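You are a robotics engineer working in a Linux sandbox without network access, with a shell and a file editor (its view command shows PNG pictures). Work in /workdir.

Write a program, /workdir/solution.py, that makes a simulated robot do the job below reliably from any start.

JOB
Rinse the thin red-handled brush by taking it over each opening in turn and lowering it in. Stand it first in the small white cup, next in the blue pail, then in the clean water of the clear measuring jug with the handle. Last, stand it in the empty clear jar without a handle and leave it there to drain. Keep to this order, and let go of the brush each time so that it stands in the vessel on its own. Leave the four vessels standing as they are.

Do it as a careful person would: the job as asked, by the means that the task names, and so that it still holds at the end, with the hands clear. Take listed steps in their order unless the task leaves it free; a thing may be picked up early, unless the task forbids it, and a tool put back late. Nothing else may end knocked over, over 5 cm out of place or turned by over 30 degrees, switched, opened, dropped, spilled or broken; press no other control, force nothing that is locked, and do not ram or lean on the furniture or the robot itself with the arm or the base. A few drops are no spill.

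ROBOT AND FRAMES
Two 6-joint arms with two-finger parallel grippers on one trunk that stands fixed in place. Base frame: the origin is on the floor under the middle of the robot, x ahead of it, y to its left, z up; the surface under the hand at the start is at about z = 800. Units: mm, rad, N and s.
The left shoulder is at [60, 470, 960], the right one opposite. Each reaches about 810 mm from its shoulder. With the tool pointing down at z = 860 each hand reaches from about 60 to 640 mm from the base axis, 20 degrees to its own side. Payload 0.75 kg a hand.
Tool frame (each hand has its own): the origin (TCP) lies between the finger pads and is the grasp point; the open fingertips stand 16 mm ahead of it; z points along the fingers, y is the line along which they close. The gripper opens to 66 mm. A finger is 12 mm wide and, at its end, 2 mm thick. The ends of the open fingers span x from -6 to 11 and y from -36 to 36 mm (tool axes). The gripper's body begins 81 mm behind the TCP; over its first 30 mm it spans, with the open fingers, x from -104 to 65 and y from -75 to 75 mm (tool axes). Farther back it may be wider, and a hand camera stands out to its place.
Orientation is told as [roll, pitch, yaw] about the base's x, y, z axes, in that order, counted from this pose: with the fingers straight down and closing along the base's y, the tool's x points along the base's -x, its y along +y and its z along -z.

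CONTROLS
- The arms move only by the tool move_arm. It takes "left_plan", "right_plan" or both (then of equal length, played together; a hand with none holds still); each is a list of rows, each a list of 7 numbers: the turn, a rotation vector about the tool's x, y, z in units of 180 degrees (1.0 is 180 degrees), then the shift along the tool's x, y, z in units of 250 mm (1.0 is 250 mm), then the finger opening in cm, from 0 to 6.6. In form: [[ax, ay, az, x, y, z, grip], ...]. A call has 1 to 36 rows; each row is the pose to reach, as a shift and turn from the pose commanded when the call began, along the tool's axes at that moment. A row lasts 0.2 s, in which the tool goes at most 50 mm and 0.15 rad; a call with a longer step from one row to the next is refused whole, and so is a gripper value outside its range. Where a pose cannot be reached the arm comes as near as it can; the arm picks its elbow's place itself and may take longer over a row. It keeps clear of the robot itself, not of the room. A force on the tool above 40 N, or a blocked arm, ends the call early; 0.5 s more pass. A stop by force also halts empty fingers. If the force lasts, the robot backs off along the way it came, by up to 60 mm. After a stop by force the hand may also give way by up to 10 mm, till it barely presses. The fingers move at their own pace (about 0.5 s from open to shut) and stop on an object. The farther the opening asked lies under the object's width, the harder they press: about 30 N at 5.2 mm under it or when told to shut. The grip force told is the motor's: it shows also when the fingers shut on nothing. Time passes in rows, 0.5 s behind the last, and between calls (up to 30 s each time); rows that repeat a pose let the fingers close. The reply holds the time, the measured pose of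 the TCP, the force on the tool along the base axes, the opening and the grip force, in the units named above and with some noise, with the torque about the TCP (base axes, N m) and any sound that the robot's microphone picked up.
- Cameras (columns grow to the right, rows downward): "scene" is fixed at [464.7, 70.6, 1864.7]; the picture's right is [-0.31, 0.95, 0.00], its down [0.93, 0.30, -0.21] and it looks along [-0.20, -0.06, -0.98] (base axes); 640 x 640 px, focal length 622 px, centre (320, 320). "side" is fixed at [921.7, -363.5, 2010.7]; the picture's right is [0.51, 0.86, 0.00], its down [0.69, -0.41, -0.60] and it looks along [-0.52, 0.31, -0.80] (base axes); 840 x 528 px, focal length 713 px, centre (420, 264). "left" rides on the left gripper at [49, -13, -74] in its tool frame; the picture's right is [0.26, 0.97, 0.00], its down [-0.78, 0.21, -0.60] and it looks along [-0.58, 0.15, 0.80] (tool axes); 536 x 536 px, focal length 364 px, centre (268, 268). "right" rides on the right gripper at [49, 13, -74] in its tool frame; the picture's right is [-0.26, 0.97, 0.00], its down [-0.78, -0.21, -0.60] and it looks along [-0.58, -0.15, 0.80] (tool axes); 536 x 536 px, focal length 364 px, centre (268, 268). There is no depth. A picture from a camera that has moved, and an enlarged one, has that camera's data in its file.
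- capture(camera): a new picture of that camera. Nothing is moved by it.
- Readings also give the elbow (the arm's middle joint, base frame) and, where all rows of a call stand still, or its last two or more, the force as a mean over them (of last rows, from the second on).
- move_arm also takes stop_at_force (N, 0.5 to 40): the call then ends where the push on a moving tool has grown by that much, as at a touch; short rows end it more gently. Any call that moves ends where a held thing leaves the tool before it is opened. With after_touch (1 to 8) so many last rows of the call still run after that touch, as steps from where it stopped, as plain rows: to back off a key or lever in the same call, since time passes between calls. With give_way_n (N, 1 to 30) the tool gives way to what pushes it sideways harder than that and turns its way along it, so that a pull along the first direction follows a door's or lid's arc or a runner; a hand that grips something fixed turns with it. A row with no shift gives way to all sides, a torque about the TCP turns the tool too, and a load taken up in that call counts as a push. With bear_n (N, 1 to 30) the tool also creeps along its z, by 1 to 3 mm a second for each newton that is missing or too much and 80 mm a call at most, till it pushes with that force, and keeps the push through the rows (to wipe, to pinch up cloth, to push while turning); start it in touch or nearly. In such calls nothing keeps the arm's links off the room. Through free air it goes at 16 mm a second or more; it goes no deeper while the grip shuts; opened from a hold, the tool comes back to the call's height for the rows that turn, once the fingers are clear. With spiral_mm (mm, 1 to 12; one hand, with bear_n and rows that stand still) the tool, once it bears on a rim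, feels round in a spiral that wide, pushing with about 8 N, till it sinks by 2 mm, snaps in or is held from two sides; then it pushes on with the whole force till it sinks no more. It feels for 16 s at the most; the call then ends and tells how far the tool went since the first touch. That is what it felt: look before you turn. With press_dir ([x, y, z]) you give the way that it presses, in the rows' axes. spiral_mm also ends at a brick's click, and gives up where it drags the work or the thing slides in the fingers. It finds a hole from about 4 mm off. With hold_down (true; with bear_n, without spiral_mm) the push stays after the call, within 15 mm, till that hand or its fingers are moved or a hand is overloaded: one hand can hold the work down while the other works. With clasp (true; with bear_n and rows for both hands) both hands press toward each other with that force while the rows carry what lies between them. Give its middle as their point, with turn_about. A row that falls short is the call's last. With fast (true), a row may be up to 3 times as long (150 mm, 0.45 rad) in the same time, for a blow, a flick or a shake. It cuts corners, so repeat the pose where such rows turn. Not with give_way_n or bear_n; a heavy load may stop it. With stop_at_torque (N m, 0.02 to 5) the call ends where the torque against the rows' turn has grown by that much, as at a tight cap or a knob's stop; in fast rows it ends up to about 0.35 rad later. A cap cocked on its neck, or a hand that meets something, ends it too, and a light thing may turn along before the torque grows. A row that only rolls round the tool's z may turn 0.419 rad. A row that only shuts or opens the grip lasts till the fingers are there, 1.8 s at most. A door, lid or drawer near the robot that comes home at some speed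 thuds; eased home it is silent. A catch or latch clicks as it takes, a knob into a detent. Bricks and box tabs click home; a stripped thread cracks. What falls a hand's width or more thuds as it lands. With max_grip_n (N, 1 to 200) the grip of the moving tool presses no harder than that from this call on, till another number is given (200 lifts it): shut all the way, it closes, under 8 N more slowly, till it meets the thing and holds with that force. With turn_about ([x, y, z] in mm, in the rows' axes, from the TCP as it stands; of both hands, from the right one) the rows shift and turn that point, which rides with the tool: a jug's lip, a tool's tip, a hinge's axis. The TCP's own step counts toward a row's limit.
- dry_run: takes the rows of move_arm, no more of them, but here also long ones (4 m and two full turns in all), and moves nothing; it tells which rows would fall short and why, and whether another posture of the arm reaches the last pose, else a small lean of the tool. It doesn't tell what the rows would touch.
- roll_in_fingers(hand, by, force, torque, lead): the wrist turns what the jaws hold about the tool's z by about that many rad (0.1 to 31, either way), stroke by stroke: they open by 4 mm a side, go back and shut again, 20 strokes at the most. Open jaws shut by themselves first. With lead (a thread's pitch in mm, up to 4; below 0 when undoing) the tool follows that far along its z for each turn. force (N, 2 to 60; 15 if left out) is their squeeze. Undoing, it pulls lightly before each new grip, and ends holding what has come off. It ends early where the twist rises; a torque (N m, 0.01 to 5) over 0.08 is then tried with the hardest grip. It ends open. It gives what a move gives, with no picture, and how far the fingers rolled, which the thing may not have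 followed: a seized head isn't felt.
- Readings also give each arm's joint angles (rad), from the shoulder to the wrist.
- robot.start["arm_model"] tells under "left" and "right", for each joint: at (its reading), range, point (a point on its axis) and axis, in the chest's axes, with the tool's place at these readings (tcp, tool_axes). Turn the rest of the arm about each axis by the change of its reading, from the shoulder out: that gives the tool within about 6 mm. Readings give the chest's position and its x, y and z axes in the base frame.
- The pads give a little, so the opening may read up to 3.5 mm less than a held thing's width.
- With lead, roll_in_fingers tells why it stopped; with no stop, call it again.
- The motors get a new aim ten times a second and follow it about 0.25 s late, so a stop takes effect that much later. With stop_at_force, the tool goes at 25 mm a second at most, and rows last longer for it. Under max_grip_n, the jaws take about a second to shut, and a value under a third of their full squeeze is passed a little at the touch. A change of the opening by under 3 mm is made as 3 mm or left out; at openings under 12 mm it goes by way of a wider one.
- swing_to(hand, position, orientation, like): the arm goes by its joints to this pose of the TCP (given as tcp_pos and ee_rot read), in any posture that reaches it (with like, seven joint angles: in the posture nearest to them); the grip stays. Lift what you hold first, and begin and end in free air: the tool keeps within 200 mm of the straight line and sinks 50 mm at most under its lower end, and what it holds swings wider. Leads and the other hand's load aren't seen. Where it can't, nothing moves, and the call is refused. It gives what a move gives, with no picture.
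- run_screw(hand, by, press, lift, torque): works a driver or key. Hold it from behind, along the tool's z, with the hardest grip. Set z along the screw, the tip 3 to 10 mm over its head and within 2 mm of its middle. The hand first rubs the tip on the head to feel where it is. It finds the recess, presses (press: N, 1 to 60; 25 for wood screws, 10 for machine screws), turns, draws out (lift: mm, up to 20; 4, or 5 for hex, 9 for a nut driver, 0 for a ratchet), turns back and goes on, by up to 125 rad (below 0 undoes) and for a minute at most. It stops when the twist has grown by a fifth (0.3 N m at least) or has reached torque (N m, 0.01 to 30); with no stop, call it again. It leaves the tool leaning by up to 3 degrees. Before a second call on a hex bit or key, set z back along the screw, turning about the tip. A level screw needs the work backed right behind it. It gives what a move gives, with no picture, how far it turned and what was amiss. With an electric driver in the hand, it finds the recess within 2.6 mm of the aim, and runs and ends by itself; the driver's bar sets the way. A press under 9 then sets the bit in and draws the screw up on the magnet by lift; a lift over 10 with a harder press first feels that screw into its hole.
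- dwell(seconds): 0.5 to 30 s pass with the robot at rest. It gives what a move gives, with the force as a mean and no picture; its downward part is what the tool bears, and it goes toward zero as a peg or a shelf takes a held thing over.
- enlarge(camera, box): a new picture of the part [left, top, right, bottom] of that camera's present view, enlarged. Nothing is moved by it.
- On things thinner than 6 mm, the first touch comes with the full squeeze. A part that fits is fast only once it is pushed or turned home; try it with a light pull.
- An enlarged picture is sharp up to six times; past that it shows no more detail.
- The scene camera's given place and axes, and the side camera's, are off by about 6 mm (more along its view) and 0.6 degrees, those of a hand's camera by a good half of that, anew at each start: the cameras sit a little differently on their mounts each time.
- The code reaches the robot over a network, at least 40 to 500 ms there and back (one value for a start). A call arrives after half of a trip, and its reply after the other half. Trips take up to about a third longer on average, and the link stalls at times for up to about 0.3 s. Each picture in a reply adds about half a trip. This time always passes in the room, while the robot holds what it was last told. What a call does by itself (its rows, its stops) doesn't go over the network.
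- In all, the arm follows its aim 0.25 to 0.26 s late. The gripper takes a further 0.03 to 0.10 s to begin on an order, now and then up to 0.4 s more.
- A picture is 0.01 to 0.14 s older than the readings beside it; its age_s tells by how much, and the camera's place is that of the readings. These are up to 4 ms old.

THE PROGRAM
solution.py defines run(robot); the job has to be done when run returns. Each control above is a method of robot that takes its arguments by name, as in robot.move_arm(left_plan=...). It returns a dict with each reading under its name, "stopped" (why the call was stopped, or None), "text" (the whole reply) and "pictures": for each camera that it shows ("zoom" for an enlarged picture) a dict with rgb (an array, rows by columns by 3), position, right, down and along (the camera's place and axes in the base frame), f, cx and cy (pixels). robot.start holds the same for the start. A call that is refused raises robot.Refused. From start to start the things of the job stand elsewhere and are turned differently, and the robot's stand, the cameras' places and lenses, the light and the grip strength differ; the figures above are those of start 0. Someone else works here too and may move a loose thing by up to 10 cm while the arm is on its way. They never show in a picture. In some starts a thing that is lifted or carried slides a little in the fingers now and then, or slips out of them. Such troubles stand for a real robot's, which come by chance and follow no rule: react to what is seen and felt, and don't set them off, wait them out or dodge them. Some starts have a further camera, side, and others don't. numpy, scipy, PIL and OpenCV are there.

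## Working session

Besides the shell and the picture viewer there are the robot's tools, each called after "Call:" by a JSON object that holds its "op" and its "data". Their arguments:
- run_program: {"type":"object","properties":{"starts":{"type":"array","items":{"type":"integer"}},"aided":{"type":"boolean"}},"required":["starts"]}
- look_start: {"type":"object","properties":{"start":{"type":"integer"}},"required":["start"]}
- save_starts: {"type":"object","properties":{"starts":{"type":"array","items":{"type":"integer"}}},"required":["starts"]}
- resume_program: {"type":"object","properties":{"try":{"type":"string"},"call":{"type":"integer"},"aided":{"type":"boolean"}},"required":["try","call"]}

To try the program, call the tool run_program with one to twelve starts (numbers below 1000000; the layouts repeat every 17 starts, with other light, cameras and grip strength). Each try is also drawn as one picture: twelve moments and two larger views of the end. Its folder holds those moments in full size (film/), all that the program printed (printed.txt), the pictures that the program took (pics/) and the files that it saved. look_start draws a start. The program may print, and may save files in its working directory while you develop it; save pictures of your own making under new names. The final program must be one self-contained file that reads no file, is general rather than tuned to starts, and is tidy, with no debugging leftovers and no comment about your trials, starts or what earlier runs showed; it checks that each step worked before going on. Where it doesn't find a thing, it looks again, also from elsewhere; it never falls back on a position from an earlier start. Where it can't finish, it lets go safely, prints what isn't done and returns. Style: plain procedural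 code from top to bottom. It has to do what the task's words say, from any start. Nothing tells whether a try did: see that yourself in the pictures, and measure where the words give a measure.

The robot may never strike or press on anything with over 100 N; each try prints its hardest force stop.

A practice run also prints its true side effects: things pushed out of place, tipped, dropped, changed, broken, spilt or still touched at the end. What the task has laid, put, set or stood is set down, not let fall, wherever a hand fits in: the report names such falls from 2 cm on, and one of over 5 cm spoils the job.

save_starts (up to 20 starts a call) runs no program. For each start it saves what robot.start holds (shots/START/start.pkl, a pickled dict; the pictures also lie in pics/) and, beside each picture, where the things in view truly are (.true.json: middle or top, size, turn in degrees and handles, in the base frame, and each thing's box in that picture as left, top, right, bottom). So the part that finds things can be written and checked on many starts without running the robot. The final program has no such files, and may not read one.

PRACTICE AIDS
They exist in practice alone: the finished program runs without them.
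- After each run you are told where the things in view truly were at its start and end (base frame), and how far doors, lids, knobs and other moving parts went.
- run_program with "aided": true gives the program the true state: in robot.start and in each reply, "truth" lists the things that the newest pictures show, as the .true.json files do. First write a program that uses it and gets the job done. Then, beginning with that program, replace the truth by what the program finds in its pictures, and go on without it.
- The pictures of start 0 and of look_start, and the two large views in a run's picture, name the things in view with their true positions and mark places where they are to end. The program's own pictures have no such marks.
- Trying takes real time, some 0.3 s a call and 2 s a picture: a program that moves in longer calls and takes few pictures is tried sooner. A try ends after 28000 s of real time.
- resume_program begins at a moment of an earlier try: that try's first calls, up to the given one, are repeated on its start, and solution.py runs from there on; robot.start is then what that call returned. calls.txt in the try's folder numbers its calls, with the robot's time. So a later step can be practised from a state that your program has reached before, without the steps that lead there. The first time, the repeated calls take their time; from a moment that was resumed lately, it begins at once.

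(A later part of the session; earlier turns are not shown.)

View /workdir/runs/010_start1016/film.png

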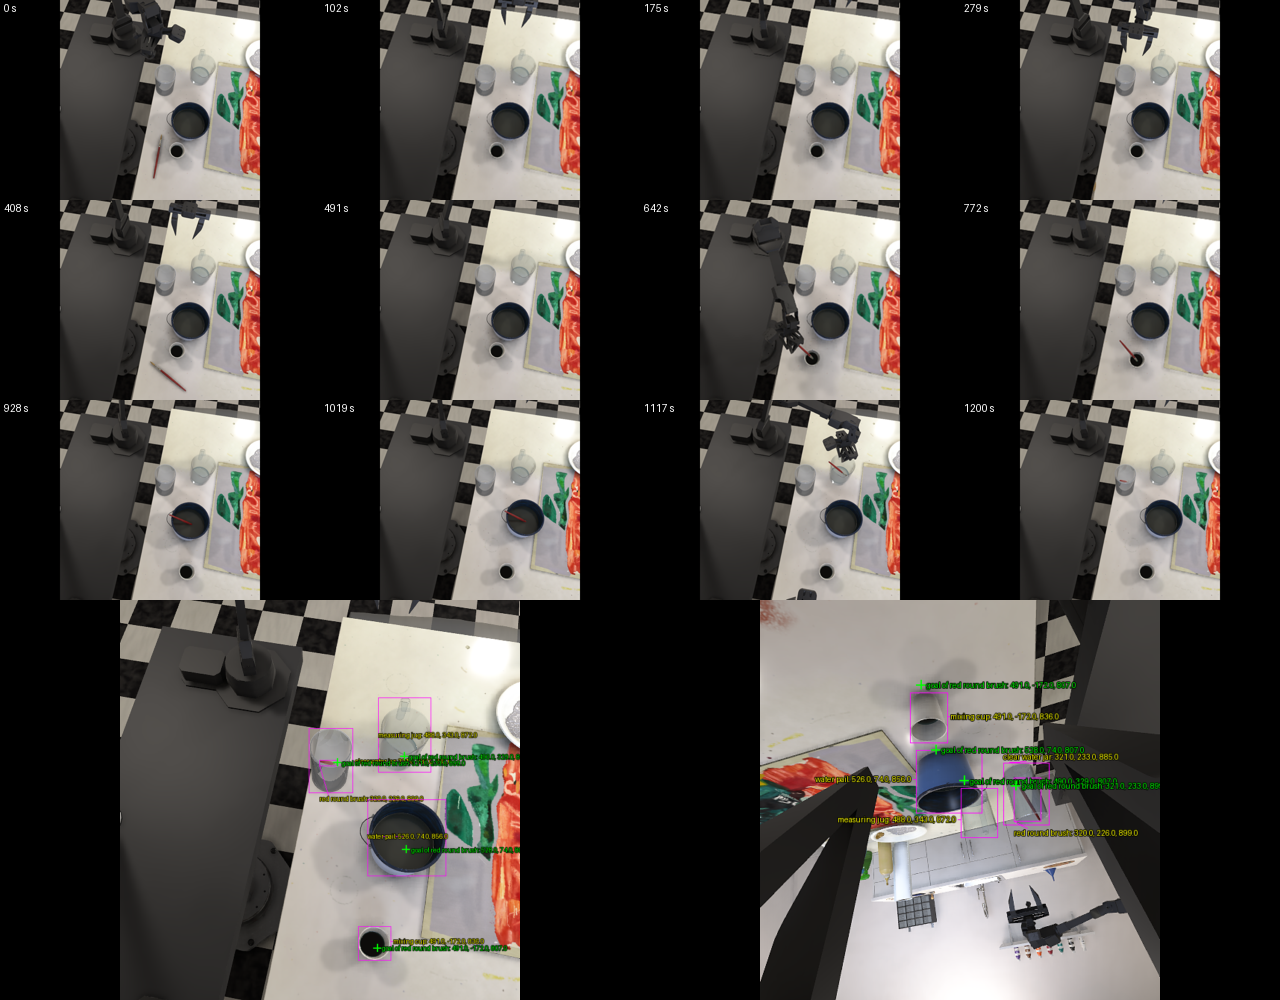

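```bash
cd /workdir; wc -l src/*; cat mk.sh; cat src/a_head.py src/b_kin.py
```

```text
   48 src/a_head.py
  275 src/b_kin.py
  124 src/c_plan.py
  466 src/d_see.py
  158 src/e_job.py
 1071 total
cd /workdir
cat src/a_head.py src/b_kin.py src/d_see.py src/c_plan.py src/e_job.py > dev/clean.py
if [ "$1" = clean ]; then cp dev/clean.py solution.py; else cat dev/clean.py dev/foot.py > solution.py; fi
python -m pyflakes dev/clean.py 2>/dev/null; wc -l solution.py
import cv2
import numpy as np
from scipy.ndimage import map_coordinates, maximum_filter
from scipy.optimize import least_squares
from scipy.spatial import cKDTree
from scipy.spatial.transform import Rotation

TABLE = 800.0
UP = np.array([0.0, 0.0, 1.0])
TOOL_DOWN = np.diag([-1.0, 1.0, -1.0])
HANDS = ("right", "left")
OTHER = {"right": "left", "left": "right"}
SIDE = {"right": 1, "left": -1}

# Heights above the table and radii in mm. "water" and "ears" (handle, wire loop) are (height, radius);
# "corner" is how far from the middle of the floor the bristles of a leaning brush come to rest.
VESSELS = {
    "cup": dict(height=71, inner=32.6, outer=35.3, foot=25, water=(35, 27.8), ears=None, corner=19, clear=False),
    "pail": dict(height=112, inner=81.3, outer=87.2, foot=72, water=(52, 74.8), ears=(98, 115), corner=65, clear=False),
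    "jug": dict(height=145, inner=58.2, outer=60, foot=49.5, water=(31, 49.7), ears=(130, 100), corner=44, clear=True),
    "jar": dict(height=170, inner=44.5, outer=49.5, foot=46.5, water=None, ears=None, corner=40, clear=True),
}
ORDER = ("cup", "pail", "jug", "jar")
FLOOR = TABLE + 2.5
LYING = TABLE + 4.7
WORK_AREA = np.array([[190.0, 660.0], [-480.0, 500.0]])
BRUSH_SUPPORT = 20
VESSEL_EVIDENCE = 0.35

# The brush, measured from the butt of its handle.
BRUSH_LENGTH = 210.0
HANDLE_LENGTH = 145.0
PROFILE = ([0, 4, 33, 57, 87, 105, 145, 195, 210], [2.3, 2.65, 3.5, 4.0, 4.5, 4.8, 4.3, 3.6, 0.5])

WIDE, AJAR = 66.0, 30.0
STANDOFF = 65.0
HOVER = 38.0
FINGER_X = 3.0
FINGER_CORNERS = np.array([[8.3, 0.2, 17.6], [-2.1, 0.1, 17.6], [13.9, 16.5, -14], [-12.9, 3.0, -14]])
JOINT_LOW = np.array([-2.9, -1.6, 0.55, -2.9, 0.2, -2.9])
JOINT_HIGH = np.array([2.9, 1.15, 2.9, 2.9, 2.12, 2.9])

# Choices for the planner. A pinch is a station along the brush and the angle between brush and fingers;
# a stance is the azimuth of the lean, the gap left to the rim and the roll of the hand round the brush.
LYING_PINCHES = ([20, 45, 70, 95, 115], [-80, -68, -55, 55, 68, 80])
STANDING_PINCHES = ([10, 20, 35, 55, 75], [-75, -55, -35, -15, 15, 35, 55, 75])
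ROLLS = np.radians(np.arange(0, 360, 15))
STANCES = np.array([(azimuth, gap, roll) for azimuth in ROLLS for gap in (6, 18, 32) for roll in ROLLS])


# ---------------------------------------------------------------- geometry and kinematics

def unit(v):
    return v / (np.linalg.norm(v, axis=-1, keepdims=True) + 1e-12)


def turn(axis, angle):
    """Rotation matrices about the y (1) or z (2) axis for an array of angles."""
    angle = np.asarray(angle, float)
    R = np.zeros(angle.shape + (3, 3))
    i, j = (axis + 1) % 3, (axis + 2) % 3
    R[..., axis, axis] = 1
    R[..., i, i] = R[..., j, j] = np.cos(angle)
    R[..., j, i] = np.sin(angle)
    R[..., i, j] = -np.sin(angle)
    return R


def rotate(R, v):
    return np.einsum("...ij,...j->...i", R, v)


def from_rotvec(w):
    return Rotation.from_rotvec(w).as_matrix()


def to_rotvec(R):
    return Rotation.from_matrix(R).as_rotvec()


def attitude(azimuth, lean, roll):
    """A frame whose z points down along a rod that leans towards the azimuth."""
    return turn(2, azimuth) @ turn(1, lean) @ turn(2, roll) @ np.diag([1.0, -1.0, -1.0])


def lean_of(axis):
    return np.arctan2(-axis[..., 1], -axis[..., 0]), np.arccos(np.clip(-axis[..., 2], -1, 1))


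def brush_radius(s):
    return np.interp(s, *PROFILE)


def make_arm(start, hand):
    model = start["arm_model"][hand]
    shoulder, elbow, wrist = np.array(model["point"])[[1, 3, 5]]
    bend = np.arccos(unit(elbow - shoulder) @ unit(wrist - elbow))
    arm = dict(name=hand, shoulder=shoulder + start["chest position"], upper=np.linalg.norm(elbow - shoulder),
               fore=np.linalg.norm(wrist - elbow), tool=np.linalg.norm(model["tcp"] - wrist),
               crank=model["at"][3] - bend, signs=np.array([SIDE[hand], 1, 1, SIDE[hand], 1, SIDE[hand]]),
               shift=np.zeros(3), twist=np.eye(3), bias=np.zeros((2, 6)), opening=WIDE, held=None, mount=None, seen_at=None)
    note_readings(arm, start)
    arm["command"] = arm["q"] - joint_lag(arm, arm["q"]).mean(0)
    return arm


def note_readings(arm, reply):
    hand = arm["name"]
    arm["p"] = np.array(reply[hand + "_tcp_pos"], float)
    arm["R"] = Rotation.from_euler("xyz", reply[hand + "_ee_rot"]).as_matrix() @ TOOL_DOWN
    arm["q"] = np.delete(reply[hand + "_joint angles"], 2) * arm["signs"]
    arm["width"] = reply[hand + "_gripper_width"]
    if not has_grip(arm):
        arm["held"] = None


def has_grip(arm):
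    return 1.5 < arm["width"] < 13


def forward(arm, q):
    """Tool position, tool axes and elbow position as the motors would read them."""
    base = turn(2, q[..., 0])
    elbow = arm["shoulder"] + arm["upper"] * (base @ turn(1, q[..., 1] + arm["crank"]))[..., 2]
    forearm = base @ turn(1, q[..., 1] + q[..., 2])
    R = forearm @ turn(2, q[..., 3]) @ turn(1, q[..., 4]) @ turn(2, q[..., 5])
    return elbow + arm["fore"] * forearm[..., 2] + arm["tool"] * R[..., 2], R, elbow


def true_pose(arm, q=None):
    """Where the tool really is, by the last correction that its camera gave."""
    p, R = (arm["p"], arm["R"]) if q is None else forward(arm, q)[:2]
    return p + arm["shift"], arm["twist"] @ R


def inverse(arm, p, R):
    """Joint angles that really bring the tool to p, R; out of reach, the elbow comes out straight."""
    R = arm["twist"].T @ R
    w = p - arm["shift"] - arm["tool"] * R[..., 2] - arm["shoulder"]
    a, b = arm["upper"], arm["fore"]
    bend = np.arccos(np.clip(((w * w).sum(-1) - a * a - b * b) / (2 * a * b), -1, 1))
    waist = np.arctan2(w[..., 1], w[..., 0])
    upper = np.arctan2(np.hypot(w[..., 0], w[..., 1]), w[..., 2]) - np.arctan2(b * np.sin(bend), a + b * np.cos(bend))
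    M = np.swapaxes(turn(2, waist) @ turn(1, upper + bend), -1, -2) @ R
    return np.stack([waist, upper - arm["crank"], bend + arm["crank"], np.arctan2(M[..., 1, 2], M[..., 0, 2]),
                     np.arccos(np.clip(M[..., 2, 2], -1, 1)), np.arctan2(M[..., 2, 1], -M[..., 2, 0])], -1)


def joint_room(q):
    return np.minimum(q - JOINT_LOW, JOINT_HIGH - q).min(-1)


def gripper_balls(opening):
    """Balls (x, y, z, radius) in tool axes that cover the fingers, and those that cover the rest of the hand."""
    fingers = [(FINGER_X + sx * x, sy * (opening / 2 + r * 0.8), z, r) for sx in (-1, 1) for sy in (-1, 1)
               for x, z, r in ((3, 14, 3), (4, 7, 3.5), (6, -1, 4.5), (9, -14, 6), (13, -30, 8), (17, -54, 13))]
    body = [(0, y, -96, 26) for y in (-58, -29, 0, 29, 58)]
    body += [(0, 0, -128, 36), (0, 0, -165, 36), (0, 0, -200, 42), (-48, 0, -118, 20),
             (-86, -8, -107, 32), (-86, 8, -107, 32), (55, -12, -81, 17), (55, 12, -81, 17)]
    return np.array(fingers, float), np.array(body, float)


def gap_to_segment(r, z, a, b):
    dr, dz = b[0] - a[0], b[1] - a[1]
    t = np.clip(((r - a[0]) * dr + (z - a[1]) * dz) / (dr * dr + dz * dz), 0, 1)
    return np.hypot(r - a[0] - t * dr, z - a[1] - t * dz)


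def gap_to_vessels(places, P):
    """Distance from points to the nearest wall or handle of any vessel."""
    gap = np.full(P.shape[:-1], 500.0)
    for name, xy in places.items():
        v = VESSELS[name]
        r, z = np.hypot(P[..., 0] - xy[0], P[..., 1] - xy[1]), P[..., 2] - TABLE
        wall = (v["outer"] - v["inner"]) / 2
        gap = np.minimum(gap, gap_to_segment(r, z, (v["foot"], 0), (v["inner"] + wall, v["height"] - wall)) - wall)
        if v["ears"]:
            gap = np.minimum(gap, gap_to_segment(r, z, (v["outer"], v["ears"][0]), v["ears"][::-1]) - 3)
    return gap


def gap_to_furniture(P):
    """Height of points above the table, or above the plate that carries the arms."""
    return np.minimum(P[..., 2] - TABLE, np.maximum(P[..., 0] - 215, P[..., 2] - 860))


def arm_balls(arm, q, opening):
    """Centres and radii of the balls that cover fingers, hand and forearm, and which belong to the fingers."""
    fingers, body = gripper_balls(opening)
    balls = np.vstack([fingers, body])
    p, R = true_pose(arm, q)
    P = p[..., None, :] + balls[:, :3] @ np.swapaxes(R, -1, -2)
    wrist, elbow = (p - arm["tool"] * R[..., 2])[..., None, :], forward(arm, q)[2][..., None, :]
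    forearm = wrist + (elbow - wrist) * np.linspace(0.15, 1, 6)[:, None]
    return np.concatenate([P, forearm], -2), np.r_[balls[:, 3], [40] * 6], np.arange(len(balls) + 6) < len(fingers)


def brush_points(butt, axis, count=22):
    return butt[..., None, :] + axis[..., None, :] * np.linspace(0, BRUSH_LENGTH, count)[:, None]


def tip_of(brush):
    return brush[0] + BRUSH_LENGTH * brush[1]


def held_brush(arm, q=None):
    p, R = true_pose(arm, q)
    return p + rotate(R, arm["held"][0]), rotate(R, arm["held"][1])


# ---------------------------------------------------------------- moving

def joint_lag(arm, q):
    """Where each sticky joint comes to rest, relative to its command, after turning forwards and backwards."""
    return arm["bias"] + [[-0.003, 0.002, -0.001, -0.003, -0.003, -0.005],
                          [0.003, 0.027 + 0.018 * max(q[1], -0.2), 0.014, 0.005, 0.004, 0.003]]


def move_rows(robot, arm, rows):
    """Returns whether the arm got through all the rows."""
    try:
        reply = robot.move_arm(**{arm["name"] + "_plan": rows})
    except robot.Refused as refusal:
        print("A move was refused:", refusal)
        return False
    note_readings(arm, reply)
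    if reply["stopped"]:
        arm["command"] = arm["q"] - joint_lag(arm, arm["q"]).mean(0)
    return not reply["stopped"]


def follow(robot, arm, waypoints, step, free=True):
    """Leads the joints through the waypoints, ahead of their lag, and learns that lag from a move in free air."""
    q, way, commands = arm["q"], np.zeros(6), [arm["command"]]
    for goal in waypoints:
        turning = np.abs(goal - q) > 0.0012
        way, q = np.where(turning, np.sign(goal - q), way), np.where(turning, goal, q)
        forwards, backwards = q - joint_lag(arm, q)
        command = np.where(turning, np.where(way > 0, forwards, backwards), np.clip(commands[-1], backwards, forwards))
        p, R, _ = forward(arm, np.linspace(commands[-1], command, 17))
        length = np.linalg.norm(np.diff(p, axis=0), axis=1).max() * 16
        angle = np.linalg.norm(to_rotvec(np.swapaxes(R[:-1], 1, 2) @ R[1:]), axis=1).max() * 16
        commands += list(np.linspace(commands[-1], command, int(max(length / step, angle / min(0.13, step / 200))) + 2)[1:])
    commands[-1:] = [commands[-1] + share * (commands[-2] - commands[-1]) for share in (0.35, 0.08, 0, 0)]
    for first in range(0, len(commands) - 1, 22):
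        part = np.array(commands[first:first + 23])
        p, R, _ = forward(arm, part)
        rows = np.c_[to_rotvec(R[0].T @ R[1:]) / np.pi, (p[1:] - p[0]) @ R[0] / 250, [arm["opening"] / 10] * len(p[1:])]
        if not move_rows(robot, arm, rows.tolist()):
            return False
        arm["command"] = part[-1]
    if free:
        bias = arm["bias"] + 0.8 * np.clip(arm["q"] - q, -0.015, 0.015) * [way > 0, way < 0]
        arm.update(command=arm["command"] + bias.mean(0), bias=bias - bias.mean(0))
    return True


def slide_to(robot, arm, p, R, step=12.0, free=True):
    """Moves the tool along a straight line to a true pose."""
    p0, R0 = true_pose(arm)
    w = to_rotvec(R0.T @ R)
    t = np.linspace(0, 1, int(max(np.linalg.norm(p - p0) / 18, np.linalg.norm(w) / 0.09)) + 2)[1:, None]
    return follow(robot, arm, inverse(arm, p0 + (p - p0) * t, R0 @ from_rotvec(w * t)), step, free)


def settle_at(robot, arm, p, R):
    """Slides to a true pose, and goes on correcting while the readings show the tool short of it."""
    for _ in range(3):
        if not slide_to(robot, arm, p, R):
            return False
        if np.linalg.norm(true_pose(arm)[0] - p) < 1.5:
            break
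    return True


def feel_down(robot, arm, p, R):
    """Sinks in small steps through a pose near the table until the tool is held up, and takes the load off again."""
    for height in np.arange(12, -16, -3):
        before = true_pose(arm)[0][2]
        moved = slide_to(robot, arm, p + height * UP, R, free=False)
        now = true_pose(arm)[0][2]
        if not moved or (before - now < 1.2 and now > p[2] + height + 2.5):
            break
    p, R = true_pose(arm)
    return slide_to(robot, arm, p + UP, R, free=False)


def set_fingers(robot, arm, opening):
    arm["opening"] = opening
    return any(move_rows(robot, arm, [[0, 0, 0, 0, 0, 0, opening / 10]]) for _ in range(3))


def route_margin(world, arm, route):
    """How much more free space than needed there is along a route; less is needed near its ends."""
    q = np.vstack([np.linspace(a, b, 25) for a, b in zip(route, route[1:])])
    P, radii, _ = arm_balls(arm, q, arm["opening"])
    gap = (np.minimum(gap_to_vessels(world["places"], P), gap_to_furniture(P)) - radii).min(-1)
    if arm["held"] is not None:
        B = brush_points(*held_brush(arm, q))
        gap = np.minimum(gap, np.minimum(gap_to_vessels(world["places"], B), gap_to_furniture(B)).min(-1) - 4)
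    elif world["brush"] is not None:
        B = brush_points(*world["brush"], 12)
        gap = np.minimum(gap, (np.linalg.norm(P[:, :, None] - B, axis=-1).min(-1) - radii).min(-1))
    other = world["arms"][OTHER[arm["name"]]]
    Q, other_radii, _ = arm_balls(other, other["q"], other["opening"])
    gap = np.minimum(gap, (np.linalg.norm(P[:, :, None] - Q, axis=-1) - other_radii - radii[:, None]).min((1, 2)) - 30)
    ramp = 3 * np.arange(len(q)) - 2
    return (gap - np.minimum(np.minimum(gap[0] + ramp, gap[-1] + ramp[::-1]), 40)).min()


def travel(robot, world, arm, goal):
    """Goes to a posture by the lowest route that keeps clear of everything."""
    routes = [[arm["q"], goal]]
    for lift in (0.06, 0.12, 0.2, 0.3, 0.45, 0.6):
        raised = np.array([0, -lift, 0, 0, 0, 0])
        routes.append([arm["q"], (arm["q"] + goal) / 2 + raised, goal])
        routes.append([arm["q"], arm["q"] + raised, goal + raised, goal])
    margins = []
    for route in routes:
        margins.append(route_margin(world, arm, route))
        if margins[-1] >= 0:
            break
    return follow(robot, arm, routes[int(np.argmax(margins))][1:], 35.0)
```

```bash
cd /workdir; cat src/d_see.py
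```

```text
# ---------------------------------------------------------------- pictures
# Pixels and directions in a picture are complex numbers: column + 1j * row.

def edge_keys(pixel, normal, fold):
    direction = normal ** fold * (6 if fold == 2 else 40)
    return np.c_[pixel.real, pixel.imag, direction.real, direction.imag]


def find_edges(image, floor, blur, fold):
    """Edge points of an image, and a blurred map of their directions. With fold 1, the bright side matters."""
    rows, columns = image.shape[:2]
    gy, gx = np.gradient(cv2.GaussianBlur(image, (0, 0), 1.1).reshape(rows, columns, -1), axis=(0, 1))
    tensor = ((gx + 1j * gy) ** 2).mean(2)
    strength, angle = np.abs(tensor) ** 0.5, np.angle(tensor) / 2
    nx, ny = np.cos(angle), np.sin(angle)
    x, y = np.meshgrid(np.arange(columns, dtype=np.float32), np.arange(rows, dtype=np.float32))
    ahead, behind = (cv2.remap(strength, x + k * nx, y + k * ny, cv2.INTER_LINEAR) for k in (1, -1))
    noise = np.percentile(strength, 35) + floor
    keep = (strength > ahead) & (strength >= behind) & (strength > 2.5 * noise)
    keep &= (x > 2) & (y > 2) & (x < columns - 3) & (y < rows - 3)
    normal = (nx + 1j * ny)[keep]
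    pixel = (x + 1j * y)[keep] + 0.5 + 0.5j + normal * (ahead - behind)[keep] / (2 * strength - ahead - behind)[keep] / 2
    normal *= np.where((gx[..., 0] * nx + gy[..., 0] * ny)[keep] > 0, -1, 1)
    weight = 1 / (1 + (4 * noise / strength[keep]) ** 2)
    field = np.zeros((rows, columns, 2), np.complex64)
    field[keep] = normal[:, None] ** [-2, -4] * weight[:, None] * 1.25 * blur
    return dict(pixel=pixel, normal=normal, weight=weight, fold=fold, tree=cKDTree(edge_keys(pixel, normal, fold)),
                field=cv2.GaussianBlur(field.view(np.float32), (0, 0), blur).view(np.complex64))


def make_view(picture, C, R, distance):
    """A picture taken from C with axes R, prepared for finding things at about the given distance."""
    rgb = picture["rgb"].astype(np.float32)
    r, g, b = np.moveaxis(rgb, 2, 0)
    tint = np.minimum(r - g, r - 2 * g + b) / (r + g + b + 30)
    redness = np.clip((tint - 0.06) / 0.2, 0, 1)
    scale = picture["f"] / distance
    bare = (g > 110) & (maximum_filter(cv2.blur(tint, (3, 3)), 2 * int(np.clip(2.5 * scale, 1, 8)) + 1) < 0.045)
    return dict(C=C, R=R, f=picture["f"], centre=picture["cx"] + 1j * picture["cy"], redness=redness, bare=bare,
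                any=find_edges(np.log(rgb + 25), 3e-4, np.clip(2 * scale, 1.2, 4), 2),
                red=find_edges(redness, 0.015, np.clip(3 * scale, 1.5, 12), 1), fix=np.zeros(6))


def corrected(view, fix):
    """The view with its camera shifted and turned by six numbers."""
    return dict(view, C=view["C"] + fix[:3] - view["fix"][:3], fix=fix.copy(),
                R=from_rotvec(fix[3:]) @ from_rotvec(-view["fix"][3:]) @ view["R"])


def camera_pose(picture):
    axes = np.array([picture["right"], picture["down"], picture["along"]]).T
    return np.array(picture["position"], float), Rotation.from_matrix(axes).as_matrix()


def project(view, P, T):
    """Pixels, depths and normals in the picture of edge points P with tangents T."""
    d, t = (P - view["C"]) @ view["R"], T @ view["R"]
    depth = np.maximum(d[..., 2], 1e-3)
    u = (d[..., 0] + 1j * d[..., 1]) / depth
    normal = t[..., 1] - 1j * t[..., 0] + 1j * u * t[..., 2]
    return u * view["f"] + view["centre"], depth, normal / (np.abs(normal) + 1e-9)


def sight_lines(view, pixel):
    u = (pixel - view["centre"]) / view["f"]
    return np.c_[u.real, u.imag, np.ones(len(u))] @ view["R"].T


def in_picture(view, pixel, margin=0):
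    rows, columns = view["redness"].shape
    return (np.abs(pixel.real - columns / 2) < columns / 2 + margin) & (np.abs(pixel.imag - rows / 2) < rows / 2 + margin)


def edge_score(view, kind, P, T):
    """For each model edge point, from about 0 to 1, how well the picture shows such an edge there."""
    pixel, _, normal = project(view, P, T)
    inside = in_picture(view, pixel)
    pixel, z = pixel * inside, normal * normal
    field = view[kind]["field"][pixel.imag.astype(int), pixel.real.astype(int)]
    return np.clip(((field[..., 0] + field[..., 1] * z) * z).real, -0.3, 1) * inside


def match_edges(edges, pixel, normal, tolerance):
    """Distance to the nearest like edge along each normal, and how far to trust that match."""
    if not len(edges["pixel"]):
        return np.zeros((2, len(pixel)))
    nearest = edges["tree"].query(edge_keys(pixel, normal, edges["fold"]))[1]
    gap = (edges["pixel"][nearest] - pixel) * normal.conj()
    alike = np.abs(np.angle((edges["normal"][nearest] * normal.conj()) ** edges["fold"])) < 0.65
    trust = alike * (np.abs(gap) < 2.5 * tolerance + 2) * edges["weight"][nearest]
    return np.array([gap.real, trust / (1 + (gap.real / tolerance) ** 2) ** 2])


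# ---------------------------------------------------------------- outlines

def vessel_rings(name, spacing):
    """Points and tangents along the rim, foot and water line of a vessel that stands at the origin."""
    v = VESSELS[name]
    rings = [(v["height"], v["inner"]), (v["height"], v["outer"]), (0, v["foot"])] + [v["water"]] * bool(v["water"])
    z, r, a = np.array([(z, r, a) for z, r in rings for a in z + r + np.arange(0, 2 * np.pi, spacing / r)]).T
    return np.c_[r * np.cos(a), r * np.sin(a), TABLE + z], np.c_[-np.sin(a), np.cos(a), 0 * a]


def vessel_outline(name, xy, C):
    v = VESSELS[name]
    P, T = vessel_rings(name, 5)
    flare, offset = (v["inner"] + 2 - v["foot"]) / v["height"], C[:2] - xy
    cosine = (v["foot"] + flare * (C[2] - TABLE)) / np.linalg.norm(offset)
    for side in (-1, 1) if cosine < 0.9 else ():
        a = np.arctan2(offset[1], offset[0]) + side * np.arccos(cosine)
        out, z = np.array([np.cos(a), np.sin(a), 0]), np.arange(8, v["height"] - 12, 7.0)[:, None]
        P = np.vstack([P, (v["foot"] + flare * z) * out + (TABLE + z) * UP])
        T = np.vstack([T, np.tile(UP + flare * out, (len(z), 1))])
    return P + np.r_[xy, 0], T


def brush_outline(C, butt, axis, count=24):
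    """Points, tangents and stations along both flanks and across both ends of the red handle, as seen from C."""
    s = np.r_[np.tile(np.linspace(5, HANDLE_LENGTH - 5, count), 2), [0] * (count // 6), [HANDLE_LENGTH] * (count // 6)]
    sign = np.repeat([1, -1, 1, -1], [count, count, count // 6, count // 6])[:, None]
    flank = ((s > 0) & (s < HANDLE_LENGTH))[:, None]
    axis = axis[..., None, :]
    middle = butt[..., None, :] + s[:, None] * axis
    across = unit(np.cross(axis, middle - C))
    facing = np.cross(axis, across) * np.where(sign < 0, 1, -np.sign((axis * (middle - C)).sum(-1, keepdims=True)))
    P = middle + brush_radius(s)[:, None] * np.where(flank, sign * across, facing)
    return P, sign * np.where(flank, axis, across), s


def hidden(places, P, C):
    """Which points lie behind the wall, or under the water, of a vessel that cannot be seen through."""
    result = np.zeros(len(P), bool)
    for name, xy in places.items():
        v = VESSELS[name]
        if v["clear"]:
            continue
        z = P[:, 2:] + (TABLE + v["height"] - P[:, 2:]) * np.linspace(0, 1, 10)
        along = np.clip((z - P[:, 2:]) / (C[2] - P[:, 2:]), 0, 1)[..., None]
        radius = np.linalg.norm(P[:, None, :2] + along * (C[:2] - P[:, None, :2]) - xy, axis=2)
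        inside = radius < np.interp(z - TABLE, [0, v["height"]], [v["foot"] - 1.5, v["inner"] + 1])
        sunk = P[:, 2] < TABLE + v["water"][0] - 1
        result |= (P[:, 2] < TABLE + v["height"] - 1) & inside.any(1) & (sunk | ~inside.all(1))
    return result


def outlines(C, places, brush):
    """Visible edge points and tangents of all things, and each point's share in the four vessels, butt and bristles."""
    parts = []
    for name, xy in places.items():
        P, T = vessel_outline(name, xy, C)
        parts.append((P, T, np.tile(np.eye(6)[ORDER.index(name)], (len(P), 1))))
    if brush is not None:
        P, T, s = brush_outline(C, *brush)
        parts.append((P, T, np.c_[np.zeros((len(s), 4)), 1 - s / BRUSH_LENGTH, s / BRUSH_LENGTH]))
    P, T, share = (np.vstack(part) for part in zip(*parts))
    visible = ~hidden(places, P, C)
    return P[visible], T[visible], share[visible]


# ---------------------------------------------------------------- fitting

def brush_ties(views, places, brush):
    """What is known of the brush beforehand, as weighted linear conditions on the moves of cameras, vessels and its ends."""
    ties = []

    def tie(station, direction, move, doubt, other=None, share=None):
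        row = np.zeros(6 * len(views) + 18)
        row[-6:] = np.outer([1 - station / BRUSH_LENGTH, station / BRUSH_LENGTH], direction).ravel()
        if other is not None:
            row[other:other + len(share)] = -share
        ties.append(np.r_[row, move] / doubt)

    butt, axis = brush
    holders = [i for i, view in enumerate(views) if view["holder"] is not None]
    name = vessel_holding(places, brush)
    tie(BRUSH_LENGTH, axis, 0, 0.1, -6, axis)
    if holders:
        view = views[holders[0]]
        for station, doubts in ((0, (3, 1.2, 3)), (BRUSH_LENGTH, (5, 2.5, 5))):
            for direction, doubt in zip((view["R"] @ view["holder"]["mount"][1].T).T, doubts):
                carried = np.r_[direction, np.cross(butt + station * axis - view["C"], direction)]
                tie(station, direction, -carried @ view["fix"], doubt, 6 * holders[0], carried)
    elif is_lying(brush):
        tie(0, UP, LYING - butt[2], 0.6)
        tie(BRUSH_LENGTH, UP, LYING - tip_of(brush)[2], 0.6)
    elif name:
        v = VESSELS[name]
        station = (TABLE + v["height"] - butt[2]) / axis[2]
        offset = butt + station * axis - np.r_[places[name], TABLE + v["height"]]
        outward = unit(unit(offset) - (unit(offset) @ axis) * axis)
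        gap = (v["inner"] * unit(offset) - offset) @ outward - brush_radius(station)
        tie(station, outward, gap, 2.5, 6 * len(views) + 3 * ORDER.index(name), outward)
        tie(BRUSH_LENGTH, UP, FLOOR - tip_of(brush)[2], 1.0)
    return np.array(ties)[:, :-1], np.array(ties)[:, -1]


def adjust(views, places, play, brush=None):
    """Moves cameras, vessels and brush, each within its doubt, until the outlines lie on the edges in the pictures.

    The unknowns are six per camera, three per vessel and per end of the brush, and how thick it looks in each view."""
    first, last = 6 * len(views), 6 * len(views) + 18
    doubts = np.concatenate([view["doubt"] for view in views] + [[play, play, 0.01] * 4, [8] * 6, [0.5] * len(views)])
    A, b = np.diag(1 / doubts), np.zeros(len(doubts))
    if brush is not None:
        rows, moves = brush_ties(views, places, brush)
        A, b = np.vstack([A, np.pad(rows, ((0, 0), (0, len(views))))]), np.r_[b, moves]
    x = np.concatenate([view["fix"] for view in views] + [np.zeros(18 + len(views))])
    models = [outlines(view["C"], places, brush) for view in views]
    support = np.zeros((len(views), 5))
    for loose, spare in ((7, 10), (6, 7), (5, 5), (4, 3), (3, 1.5), (2, 0.7), (2, 0.3), (1.5, 0.2), (1.5, 0.2)):
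        H, g = A.T @ A, A.T @ (b - A @ x)
        for i, (P, T, share) in enumerate(models):
            view = corrected(views[i], x[6 * i:6 * i + 6])
            P = P + share @ x[first:last].reshape(6, 3)
            pixel, depth, normal = project(view, P, T)
            seen, red, scale = in_picture(view, pixel), share[:, 4:].any(1), depth / view["f"]
            pixel = pixel + red * x[last + i] * normal / scale
            tolerance = loose * np.hypot(0.6 * scale, 0.3) + spare * red
            match = np.zeros((2, len(P)))
            for kind, k in (("any", seen & ~red), ("red", seen & red)):
                match[:, k] = match_edges(view[kind], pixel[k], normal[k], tolerance[k] / scale[k])
            skew = ((pixel - view["centre"]) * normal.conj()).real / view["f"]
            plane = np.c_[normal.real, normal.imag, -skew * seen] @ view["R"].T
            J = np.zeros((len(P), len(x)))
            J[:, 6 * i:6 * i + 6] = -np.c_[plane, np.cross(P - view["C"], plane)]
            J[:, first:last] = (share[:, :, None] * plane[:, None]).reshape(-1, 18)
            J[:, last + i] = red
            weighted = J.T * match[1] / (2 * tolerance ** 2)
            H += weighted @ J
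            g += weighted @ (match[0] * scale)
            support[i] = match[1] @ np.c_[share[:, :4], red]
        x += np.linalg.solve(H, g)
    moves = x[first:last].reshape(6, 3)
    views = [corrected(view, x[6 * i:6 * i + 6]) for i, view in enumerate(views)]
    places = {name: xy + moves[ORDER.index(name), :2] for name, xy in places.items()}
    if brush is not None:
        brush = brush[0] + moves[4], unit(BRUSH_LENGTH * brush[1] + moves[5] - moves[4])
        support[:, 4] -= [denial(view, places, brush) for view in views]
    return dict(views=views, places=places, brush=brush, support=support, strain=np.sum((A @ x - b) ** 2), thick=x[last:])


def denial(view, places, brush):
    """How much of the red handle ought to show where the picture is bright and has no red."""
    P = brush[0] + np.linspace(2, HANDLE_LENGTH - 2, 48)[:, None] * brush[1]
    pixel = project(view, P, brush[1])[0]
    pixel = pixel[in_picture(view, pixel) & ~hidden(places, P, view["C"])]
    return view["bare"][pixel.imag.astype(int), pixel.real.astype(int)].sum()


def grid(*axes):
    return np.stack(np.meshgrid(*axes, indexing="ij"), -1).reshape(-1, len(axes))


def in_batches(function, items):
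    return np.concatenate([function(items[i:i + 1000]) for i in range(0, len(items), 1000)])


def register(view, places):
    """Finds how a hand's camera is really turned, from where the vessels show in its picture."""
    P, T, _ = outlines(view["C"], places, None)
    near = np.flatnonzero(in_picture(view, project(view, P, T)[0], 30))
    near = near[::len(near) // 150 + 1]
    span = 2.5 * view["doubt"][3]
    pans, rolls = np.arange(-span, span, 0.008), np.linspace(-0.7 * span, 0.7 * span, 7)
    turns = grid(pans, pans, rolls) @ view["R"].T
    score = in_batches(lambda w: edge_score(dict(view, R=from_rotvec(w) @ view["R"]), "any", P[near], T[near]).sum(1), turns)
    peaks = np.flatnonzero(score == maximum_filter(score.reshape(len(pans), len(pans), -1), 3).ravel())
    starts = [np.zeros(3)] + list(turns[peaks[np.argsort(-score[peaks])[:4]]])
    fits = [adjust([corrected(view, np.r_[0, 0, 0, w])], places, 1.0) for w in starts]
    return max(fits, key=lambda fit: fit["support"].sum() - 1.5 * fit["strain"])["views"][0]


def calibrate_mount(start, hand, picture):
    """Finds where the camera really sits on the hand, from the tips of the open fingers in two of its pictures."""
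    arm, pictures = make_arm(start, hand), (start["pictures"][hand], picture)
    C, R = camera_pose(pictures[0])
    C, R = arm["R"].T @ (C - arm["p"]), arm["R"].T @ R
    t = np.linspace(0.12, 0.88, 12)[:, None]
    corners = FINGER_CORNERS + [0, arm["width"] / 2, 0]
    lines = [(corners[i] * [1, side, 1], corners[j] * [1, side, 1]) for side in (-1, 1) for i, j in ((0, 1), (0, 2), (1, 3))]
    P, T = np.vstack([a + t * (b - a) for a, b in lines]), np.vstack([0 * t + b - a for a, b in lines])
    for span, distance in ((9.0, 200), (1.6, 500)):
        offsets = grid(*[np.linspace(-span, span, 17)] * 3)
        score = sum(edge_score(make_view(shot, C + offsets[:, None], R, distance), "any", P, T).mean(1) for shot in pictures)
        weight = np.exp((score - score.max()) * 40 - (offsets ** 2).sum(1) / 50)
        C = C + weight @ offsets / weight.sum()
    return C, R


def vessel_scores(views, name, spots):
    P, T = vessel_rings(name, VESSELS[name]["outer"] / 4.5)
    return sum(in_batches(lambda xy: edge_score(view, "any", P + np.c_[xy, 0 * xy[:, 0]][:, None], T).mean(1), spots)
               for view in views)


def find_vessels(views, places):
    """Searches the table for vessels not yet found, and round the others in case they have been moved."""
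    finds, places = [], dict(places)
    for name in ORDER:
        spots, need = grid(*(np.arange(low, high, 2.5) for low, high in WORK_AREA)), 0
        if name in places:
            spots = spots[np.linalg.norm(spots - places[name], axis=1) < 115]
            need = 1.25 * vessel_scores(views, name, places[name][None])[0] + 0.1
        if need < 0.75 * len(views):
            score = vessel_scores(views, name, spots)
            finds += [(score[k], name, spots[k]) for k in np.flatnonzero(score > max(need, 0.26 + 0.1 * len(views)))]
    settled = {name: xy for name, xy in places.items() if name not in [find[1] for find in finds]}
    for _, name, xy in sorted(finds, key=lambda find: -find[0]):
        if name not in settled and all(np.linalg.norm(xy - settled[other]) > VESSELS[name]["foot"] + VESSELS[other]["foot"]
                                       for other in settled):
            settled[name] = xy
    return {**places, **settled}


def leaning_brush(places, name, azimuth, toe, gap=0.0):
    """Butt and axis of a brush with its bristles past a vessel's middle by toe, and a gap between shaft and rim."""
    v = VESSELS[name]
    rise, run = TABLE + v["height"] - FLOOR, toe + v["inner"] - gap
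    slant = np.hypot(run, rise)
    axis = attitude(azimuth, np.arctan2(run, rise) - np.arcsin(brush_radius(BRUSH_LENGTH - slant) / slant), 0)[..., 2]
    tip = np.r_[places[name], FLOOR] - np.stack([toe * np.cos(azimuth), toe * np.sin(azimuth), 0 * azimuth], -1)
    return tip - BRUSH_LENGTH * axis, axis


def loose_poses(view, places):
    """Butts and axes of the lying brushes, and of the propped ones, that would show as a thin red streak in the picture."""
    count, labels, stats, _ = cv2.connectedComponentsWithStats((view["redness"] > 0.5).astype(np.uint8))
    heights = np.arange(LYING, TABLE + 200, 4)
    poses = [np.zeros((0, 6))]
    for k in np.flatnonzero(stats[1:, 4] > 25) + 1:
        pixels = np.argwhere(labels == k)[:, ::-1] + 0.5
        _, spread, directions = np.linalg.svd(pixels - pixels.mean(0), full_matrices=False)
        if spread[0] < 4 * spread[1]:
            continue
        t = (pixels - pixels.mean(0)) @ directions[0]
        rays = sight_lines(view, (pixels.mean(0) + np.outer([t.min() - 0.5, t.max() + 0.5], directions[0])) @ [1, 1j])
        ends = view["C"] + rays[:, None] * ((heights - view["C"][2]) / rays[:, 2:])[..., None]
        for a, b in (ends, ends[::-1]):
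            i, j = np.nonzero(np.abs(np.linalg.norm(a[:, None] - b, axis=2) - HANDLE_LENGTH) < 2.5)
            flat = unit(b[0] - a[0])
            poses += [np.c_[a[i], unit(b[j] - a[i])], np.r_[a[0], flat], np.r_[b[0] - HANDLE_LENGTH * flat, flat]]
    poses = np.vstack(poses)
    middle = poses[:, :3] + 100 * poses[:, 3:]
    able = ((middle[:, :2] > WORK_AREA[:, 0]) & (middle[:, :2] < WORK_AREA[:, 1])).all(1)
    B = brush_points(poses[:, :3], poses[:, 3:])
    flat = np.ptp(B[..., 2], axis=1) < 0.1
    propped = (B[:, -1, 2] > TABLE - 3) & (B[..., 2].max(1) > TABLE + 30) & (gap_to_vessels(places, B).min(1) < 10)
    return poses[able & flat & (poses[:, 2] < LYING + 1)], poses[able & propped]


def brush_guesses(world, views):
    """The likeliest pose of the brush for each way it may be: in the hand, in a vessel, lying or propped."""
    families = [np.split(np.vstack(part), 2, axis=1) for part in zip(*(loose_poses(view, world["places"]) for view in views))]
    for name in world["places"]:
        azimuth, toe = grid(np.radians(np.arange(0, 360, 2.0)), VESSELS[name]["corner"] * np.linspace(0.2, 1, 5)).T
        families.append(leaning_brush(world["places"], name, azimuth, toe))
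    for arm in world["arms"].values():
        if arm["held"] is not None:
            pivot, slide = grid(np.arange(-0.8, 0.8, 0.025), np.arange(-21, 46, 3.0)).T
            pads = np.array([FINGER_X, 0, 10])
            axes = turn(1, pivot) @ arm["held"][1]
            butts = pads + turn(1, pivot) @ (arm["held"][0] - pads) + slide[:, None] * axes
            p, R = true_pose(arm)
            families = [(p + butts @ R.T, axes @ R.T)]
    guesses = []
    for butts, axes in families:
        if len(butts):
            score = sum(edge_score(view, "red", *brush_outline(view["C"], butts, axes, 12)[:2]).mean(1) for view in views)
            guesses.append((score.max(), butts[score.argmax()], axes[score.argmax()]))
    best = max([score for score, _, _ in guesses], default=0)
    guesses = [(butt, axis) for score, butt, axis in guesses if score > max(0.2, 0.6 * best)]
    return guesses + [(butt + HANDLE_LENGTH * axis, -axis) for butt, axis in guesses if is_lying((butt, axis))]


def is_lying(brush):
    return max(brush[0][2], tip_of(brush)[2]) < LYING + 8


def vessel_holding(places, brush):
    """The vessel in which the brush stands with its bristles on the floor, or None."""
    for name, xy in places.items() if brush is not None else ():
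        tip = tip_of(brush)
        if tip[2] < FLOOR + 12 and brush[1][2] < -0.4 and np.linalg.norm(tip[:2] - xy) < VESSELS[name]["foot"] + 3:
            return name
    return None


def take_view(robot, camera, C, R, doubt, focus, holder=None):
    """A view from a camera believed to be at C, enlarged round the points in focus where that shows more."""
    lens = robot.start["pictures"][camera]
    size = np.array(lens["rgb"].shape[1::-1])
    d = (np.array(focus or [[430, 0, TABLE + 60]]) - C) @ R
    distance = np.linalg.norm(d.mean(0))
    pixels = d[:, :2] / np.maximum(d[:, 2:], 1) * lens["f"] + [lens["cx"], lens["cy"]]
    half = np.ptp(pixels, axis=0).max() / 2 + 150 * lens["f"] / distance
    if focus and half < 0.43 * size.min():
        middle = np.clip((pixels.min(0) + pixels.max(0)) / 2, half, size - half)
        picture = robot.enlarge(camera=camera, box=[int(v) for v in (*middle - half, *middle + half)])["pictures"]["zoom"]
    else:
        picture = robot.capture(camera=camera)["pictures"][camera]
    return dict(make_view(picture, C, R, distance), doubt=np.repeat(doubt, 3), holder=holder)


def locate_hands(world, views):
    """Takes the hands' true poses from their cameras, and with them the pose of a brush that is held."""
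    for arm, view in zip(world["arms"].values(), views[1:]):
        R = view["R"] @ arm["mount"][1].T
        arm.update(shift=view["C"] - R @ arm["mount"][0] - arm["p"], twist=R @ arm["R"].T, seen_at=arm["q"])


def expected_brush(world):
    held = [held_brush(arm) for arm in world["arms"].values() if arm["held"] is not None]
    return held[0] if held else world["brush"]


def look(robot, world, focus=None, name=None):
    """Brings vessels, brush and hands up to date from all three cameras.

    Returns whether all is much as expected, with the brush and the named vessel in plain sight."""
    first, before = not world["places"], world["places"]
    reply = robot.dwell(seconds=0.5)
    views = [take_view(robot, "scene", *world["scene"], (7.0, 0.01) if first else (0.7, 0.0007), focus)]
    for arm in world["arms"].values():
        note_readings(arm, reply)
        p, R = true_pose(arm)
        change = 2 if arm["seen_at"] is None else min(1, np.abs(arm["q"] - arm["seen_at"]).max() / 0.8)
        doubt = (0.8 + 3.5 * change, 0.003 + 0.028 * change)
        holder = None if arm["held"] is None else arm
        views.append(take_view(robot, arm["name"], p + R @ arm["mount"][0], R @ arm["mount"][1], doubt, focus, holder))
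    expected = expected_brush(world)
    steady = [view is views[0] or view["doubt"][3] < 0.006 for view in views]
    world["places"] = places = find_vessels([view for view, still in zip(views, steady) if still], before)
    if not places:
        return False
    views = [view if still else register(view, places) for view, still in zip(views, steady)]
    locate_hands(world, views)
    play = 10.0 if first else 2.0
    guesses = [(expected_brush(world), 6)] * (expected is not None) + [(guess, 0) for guess in brush_guesses(world, views)]
    fit, best = None, BRUSH_SUPPORT
    for guess, favour in guesses:
        trial = adjust(views, places, play, guess)
        merit = trial["support"][:, 4].sum() - 0.5 * trial["strain"] + favour
        if merit > best:
            fit, best = trial, merit
    fit = fit or adjust(views, places, play)
    views, places, brush = fit["views"], fit["places"], fit["brush"]
    world.update(places=places, brush=brush, scene=(views[0]["C"], views[0]["R"]))
    world["seen"] = [key for key, xy in places.items() if vessel_scores(views, key, xy[None])[0] > VESSEL_EVIDENCE]
    locate_hands(world, views)
    for arm in world["arms"].values():
        if arm["held"] is not None and brush is not None:
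            p, R = true_pose(arm)
            arm["held"] = (brush[0] - p) @ R, brush[1] @ R
    if brush is None or expected is None or len(before) < len(places) or (name and name not in world["seen"]):
        return False
    shifts = [brush[0] - expected[0], tip_of(brush) - tip_of(expected)] + [places[key] - before[key] for key in places]
    return max(map(np.linalg.norm, shifts)) < 15


def look_closely(robot, world, name=None):
    """A look that takes in the ends of the brush and the named vessel."""
    brush = expected_brush(world)
    focus = [] if brush is None else [brush[0], tip_of(brush)]
    return look(robot, world, focus + ([np.r_[world["places"][name], TABLE + 50]] if name else []), name)
```

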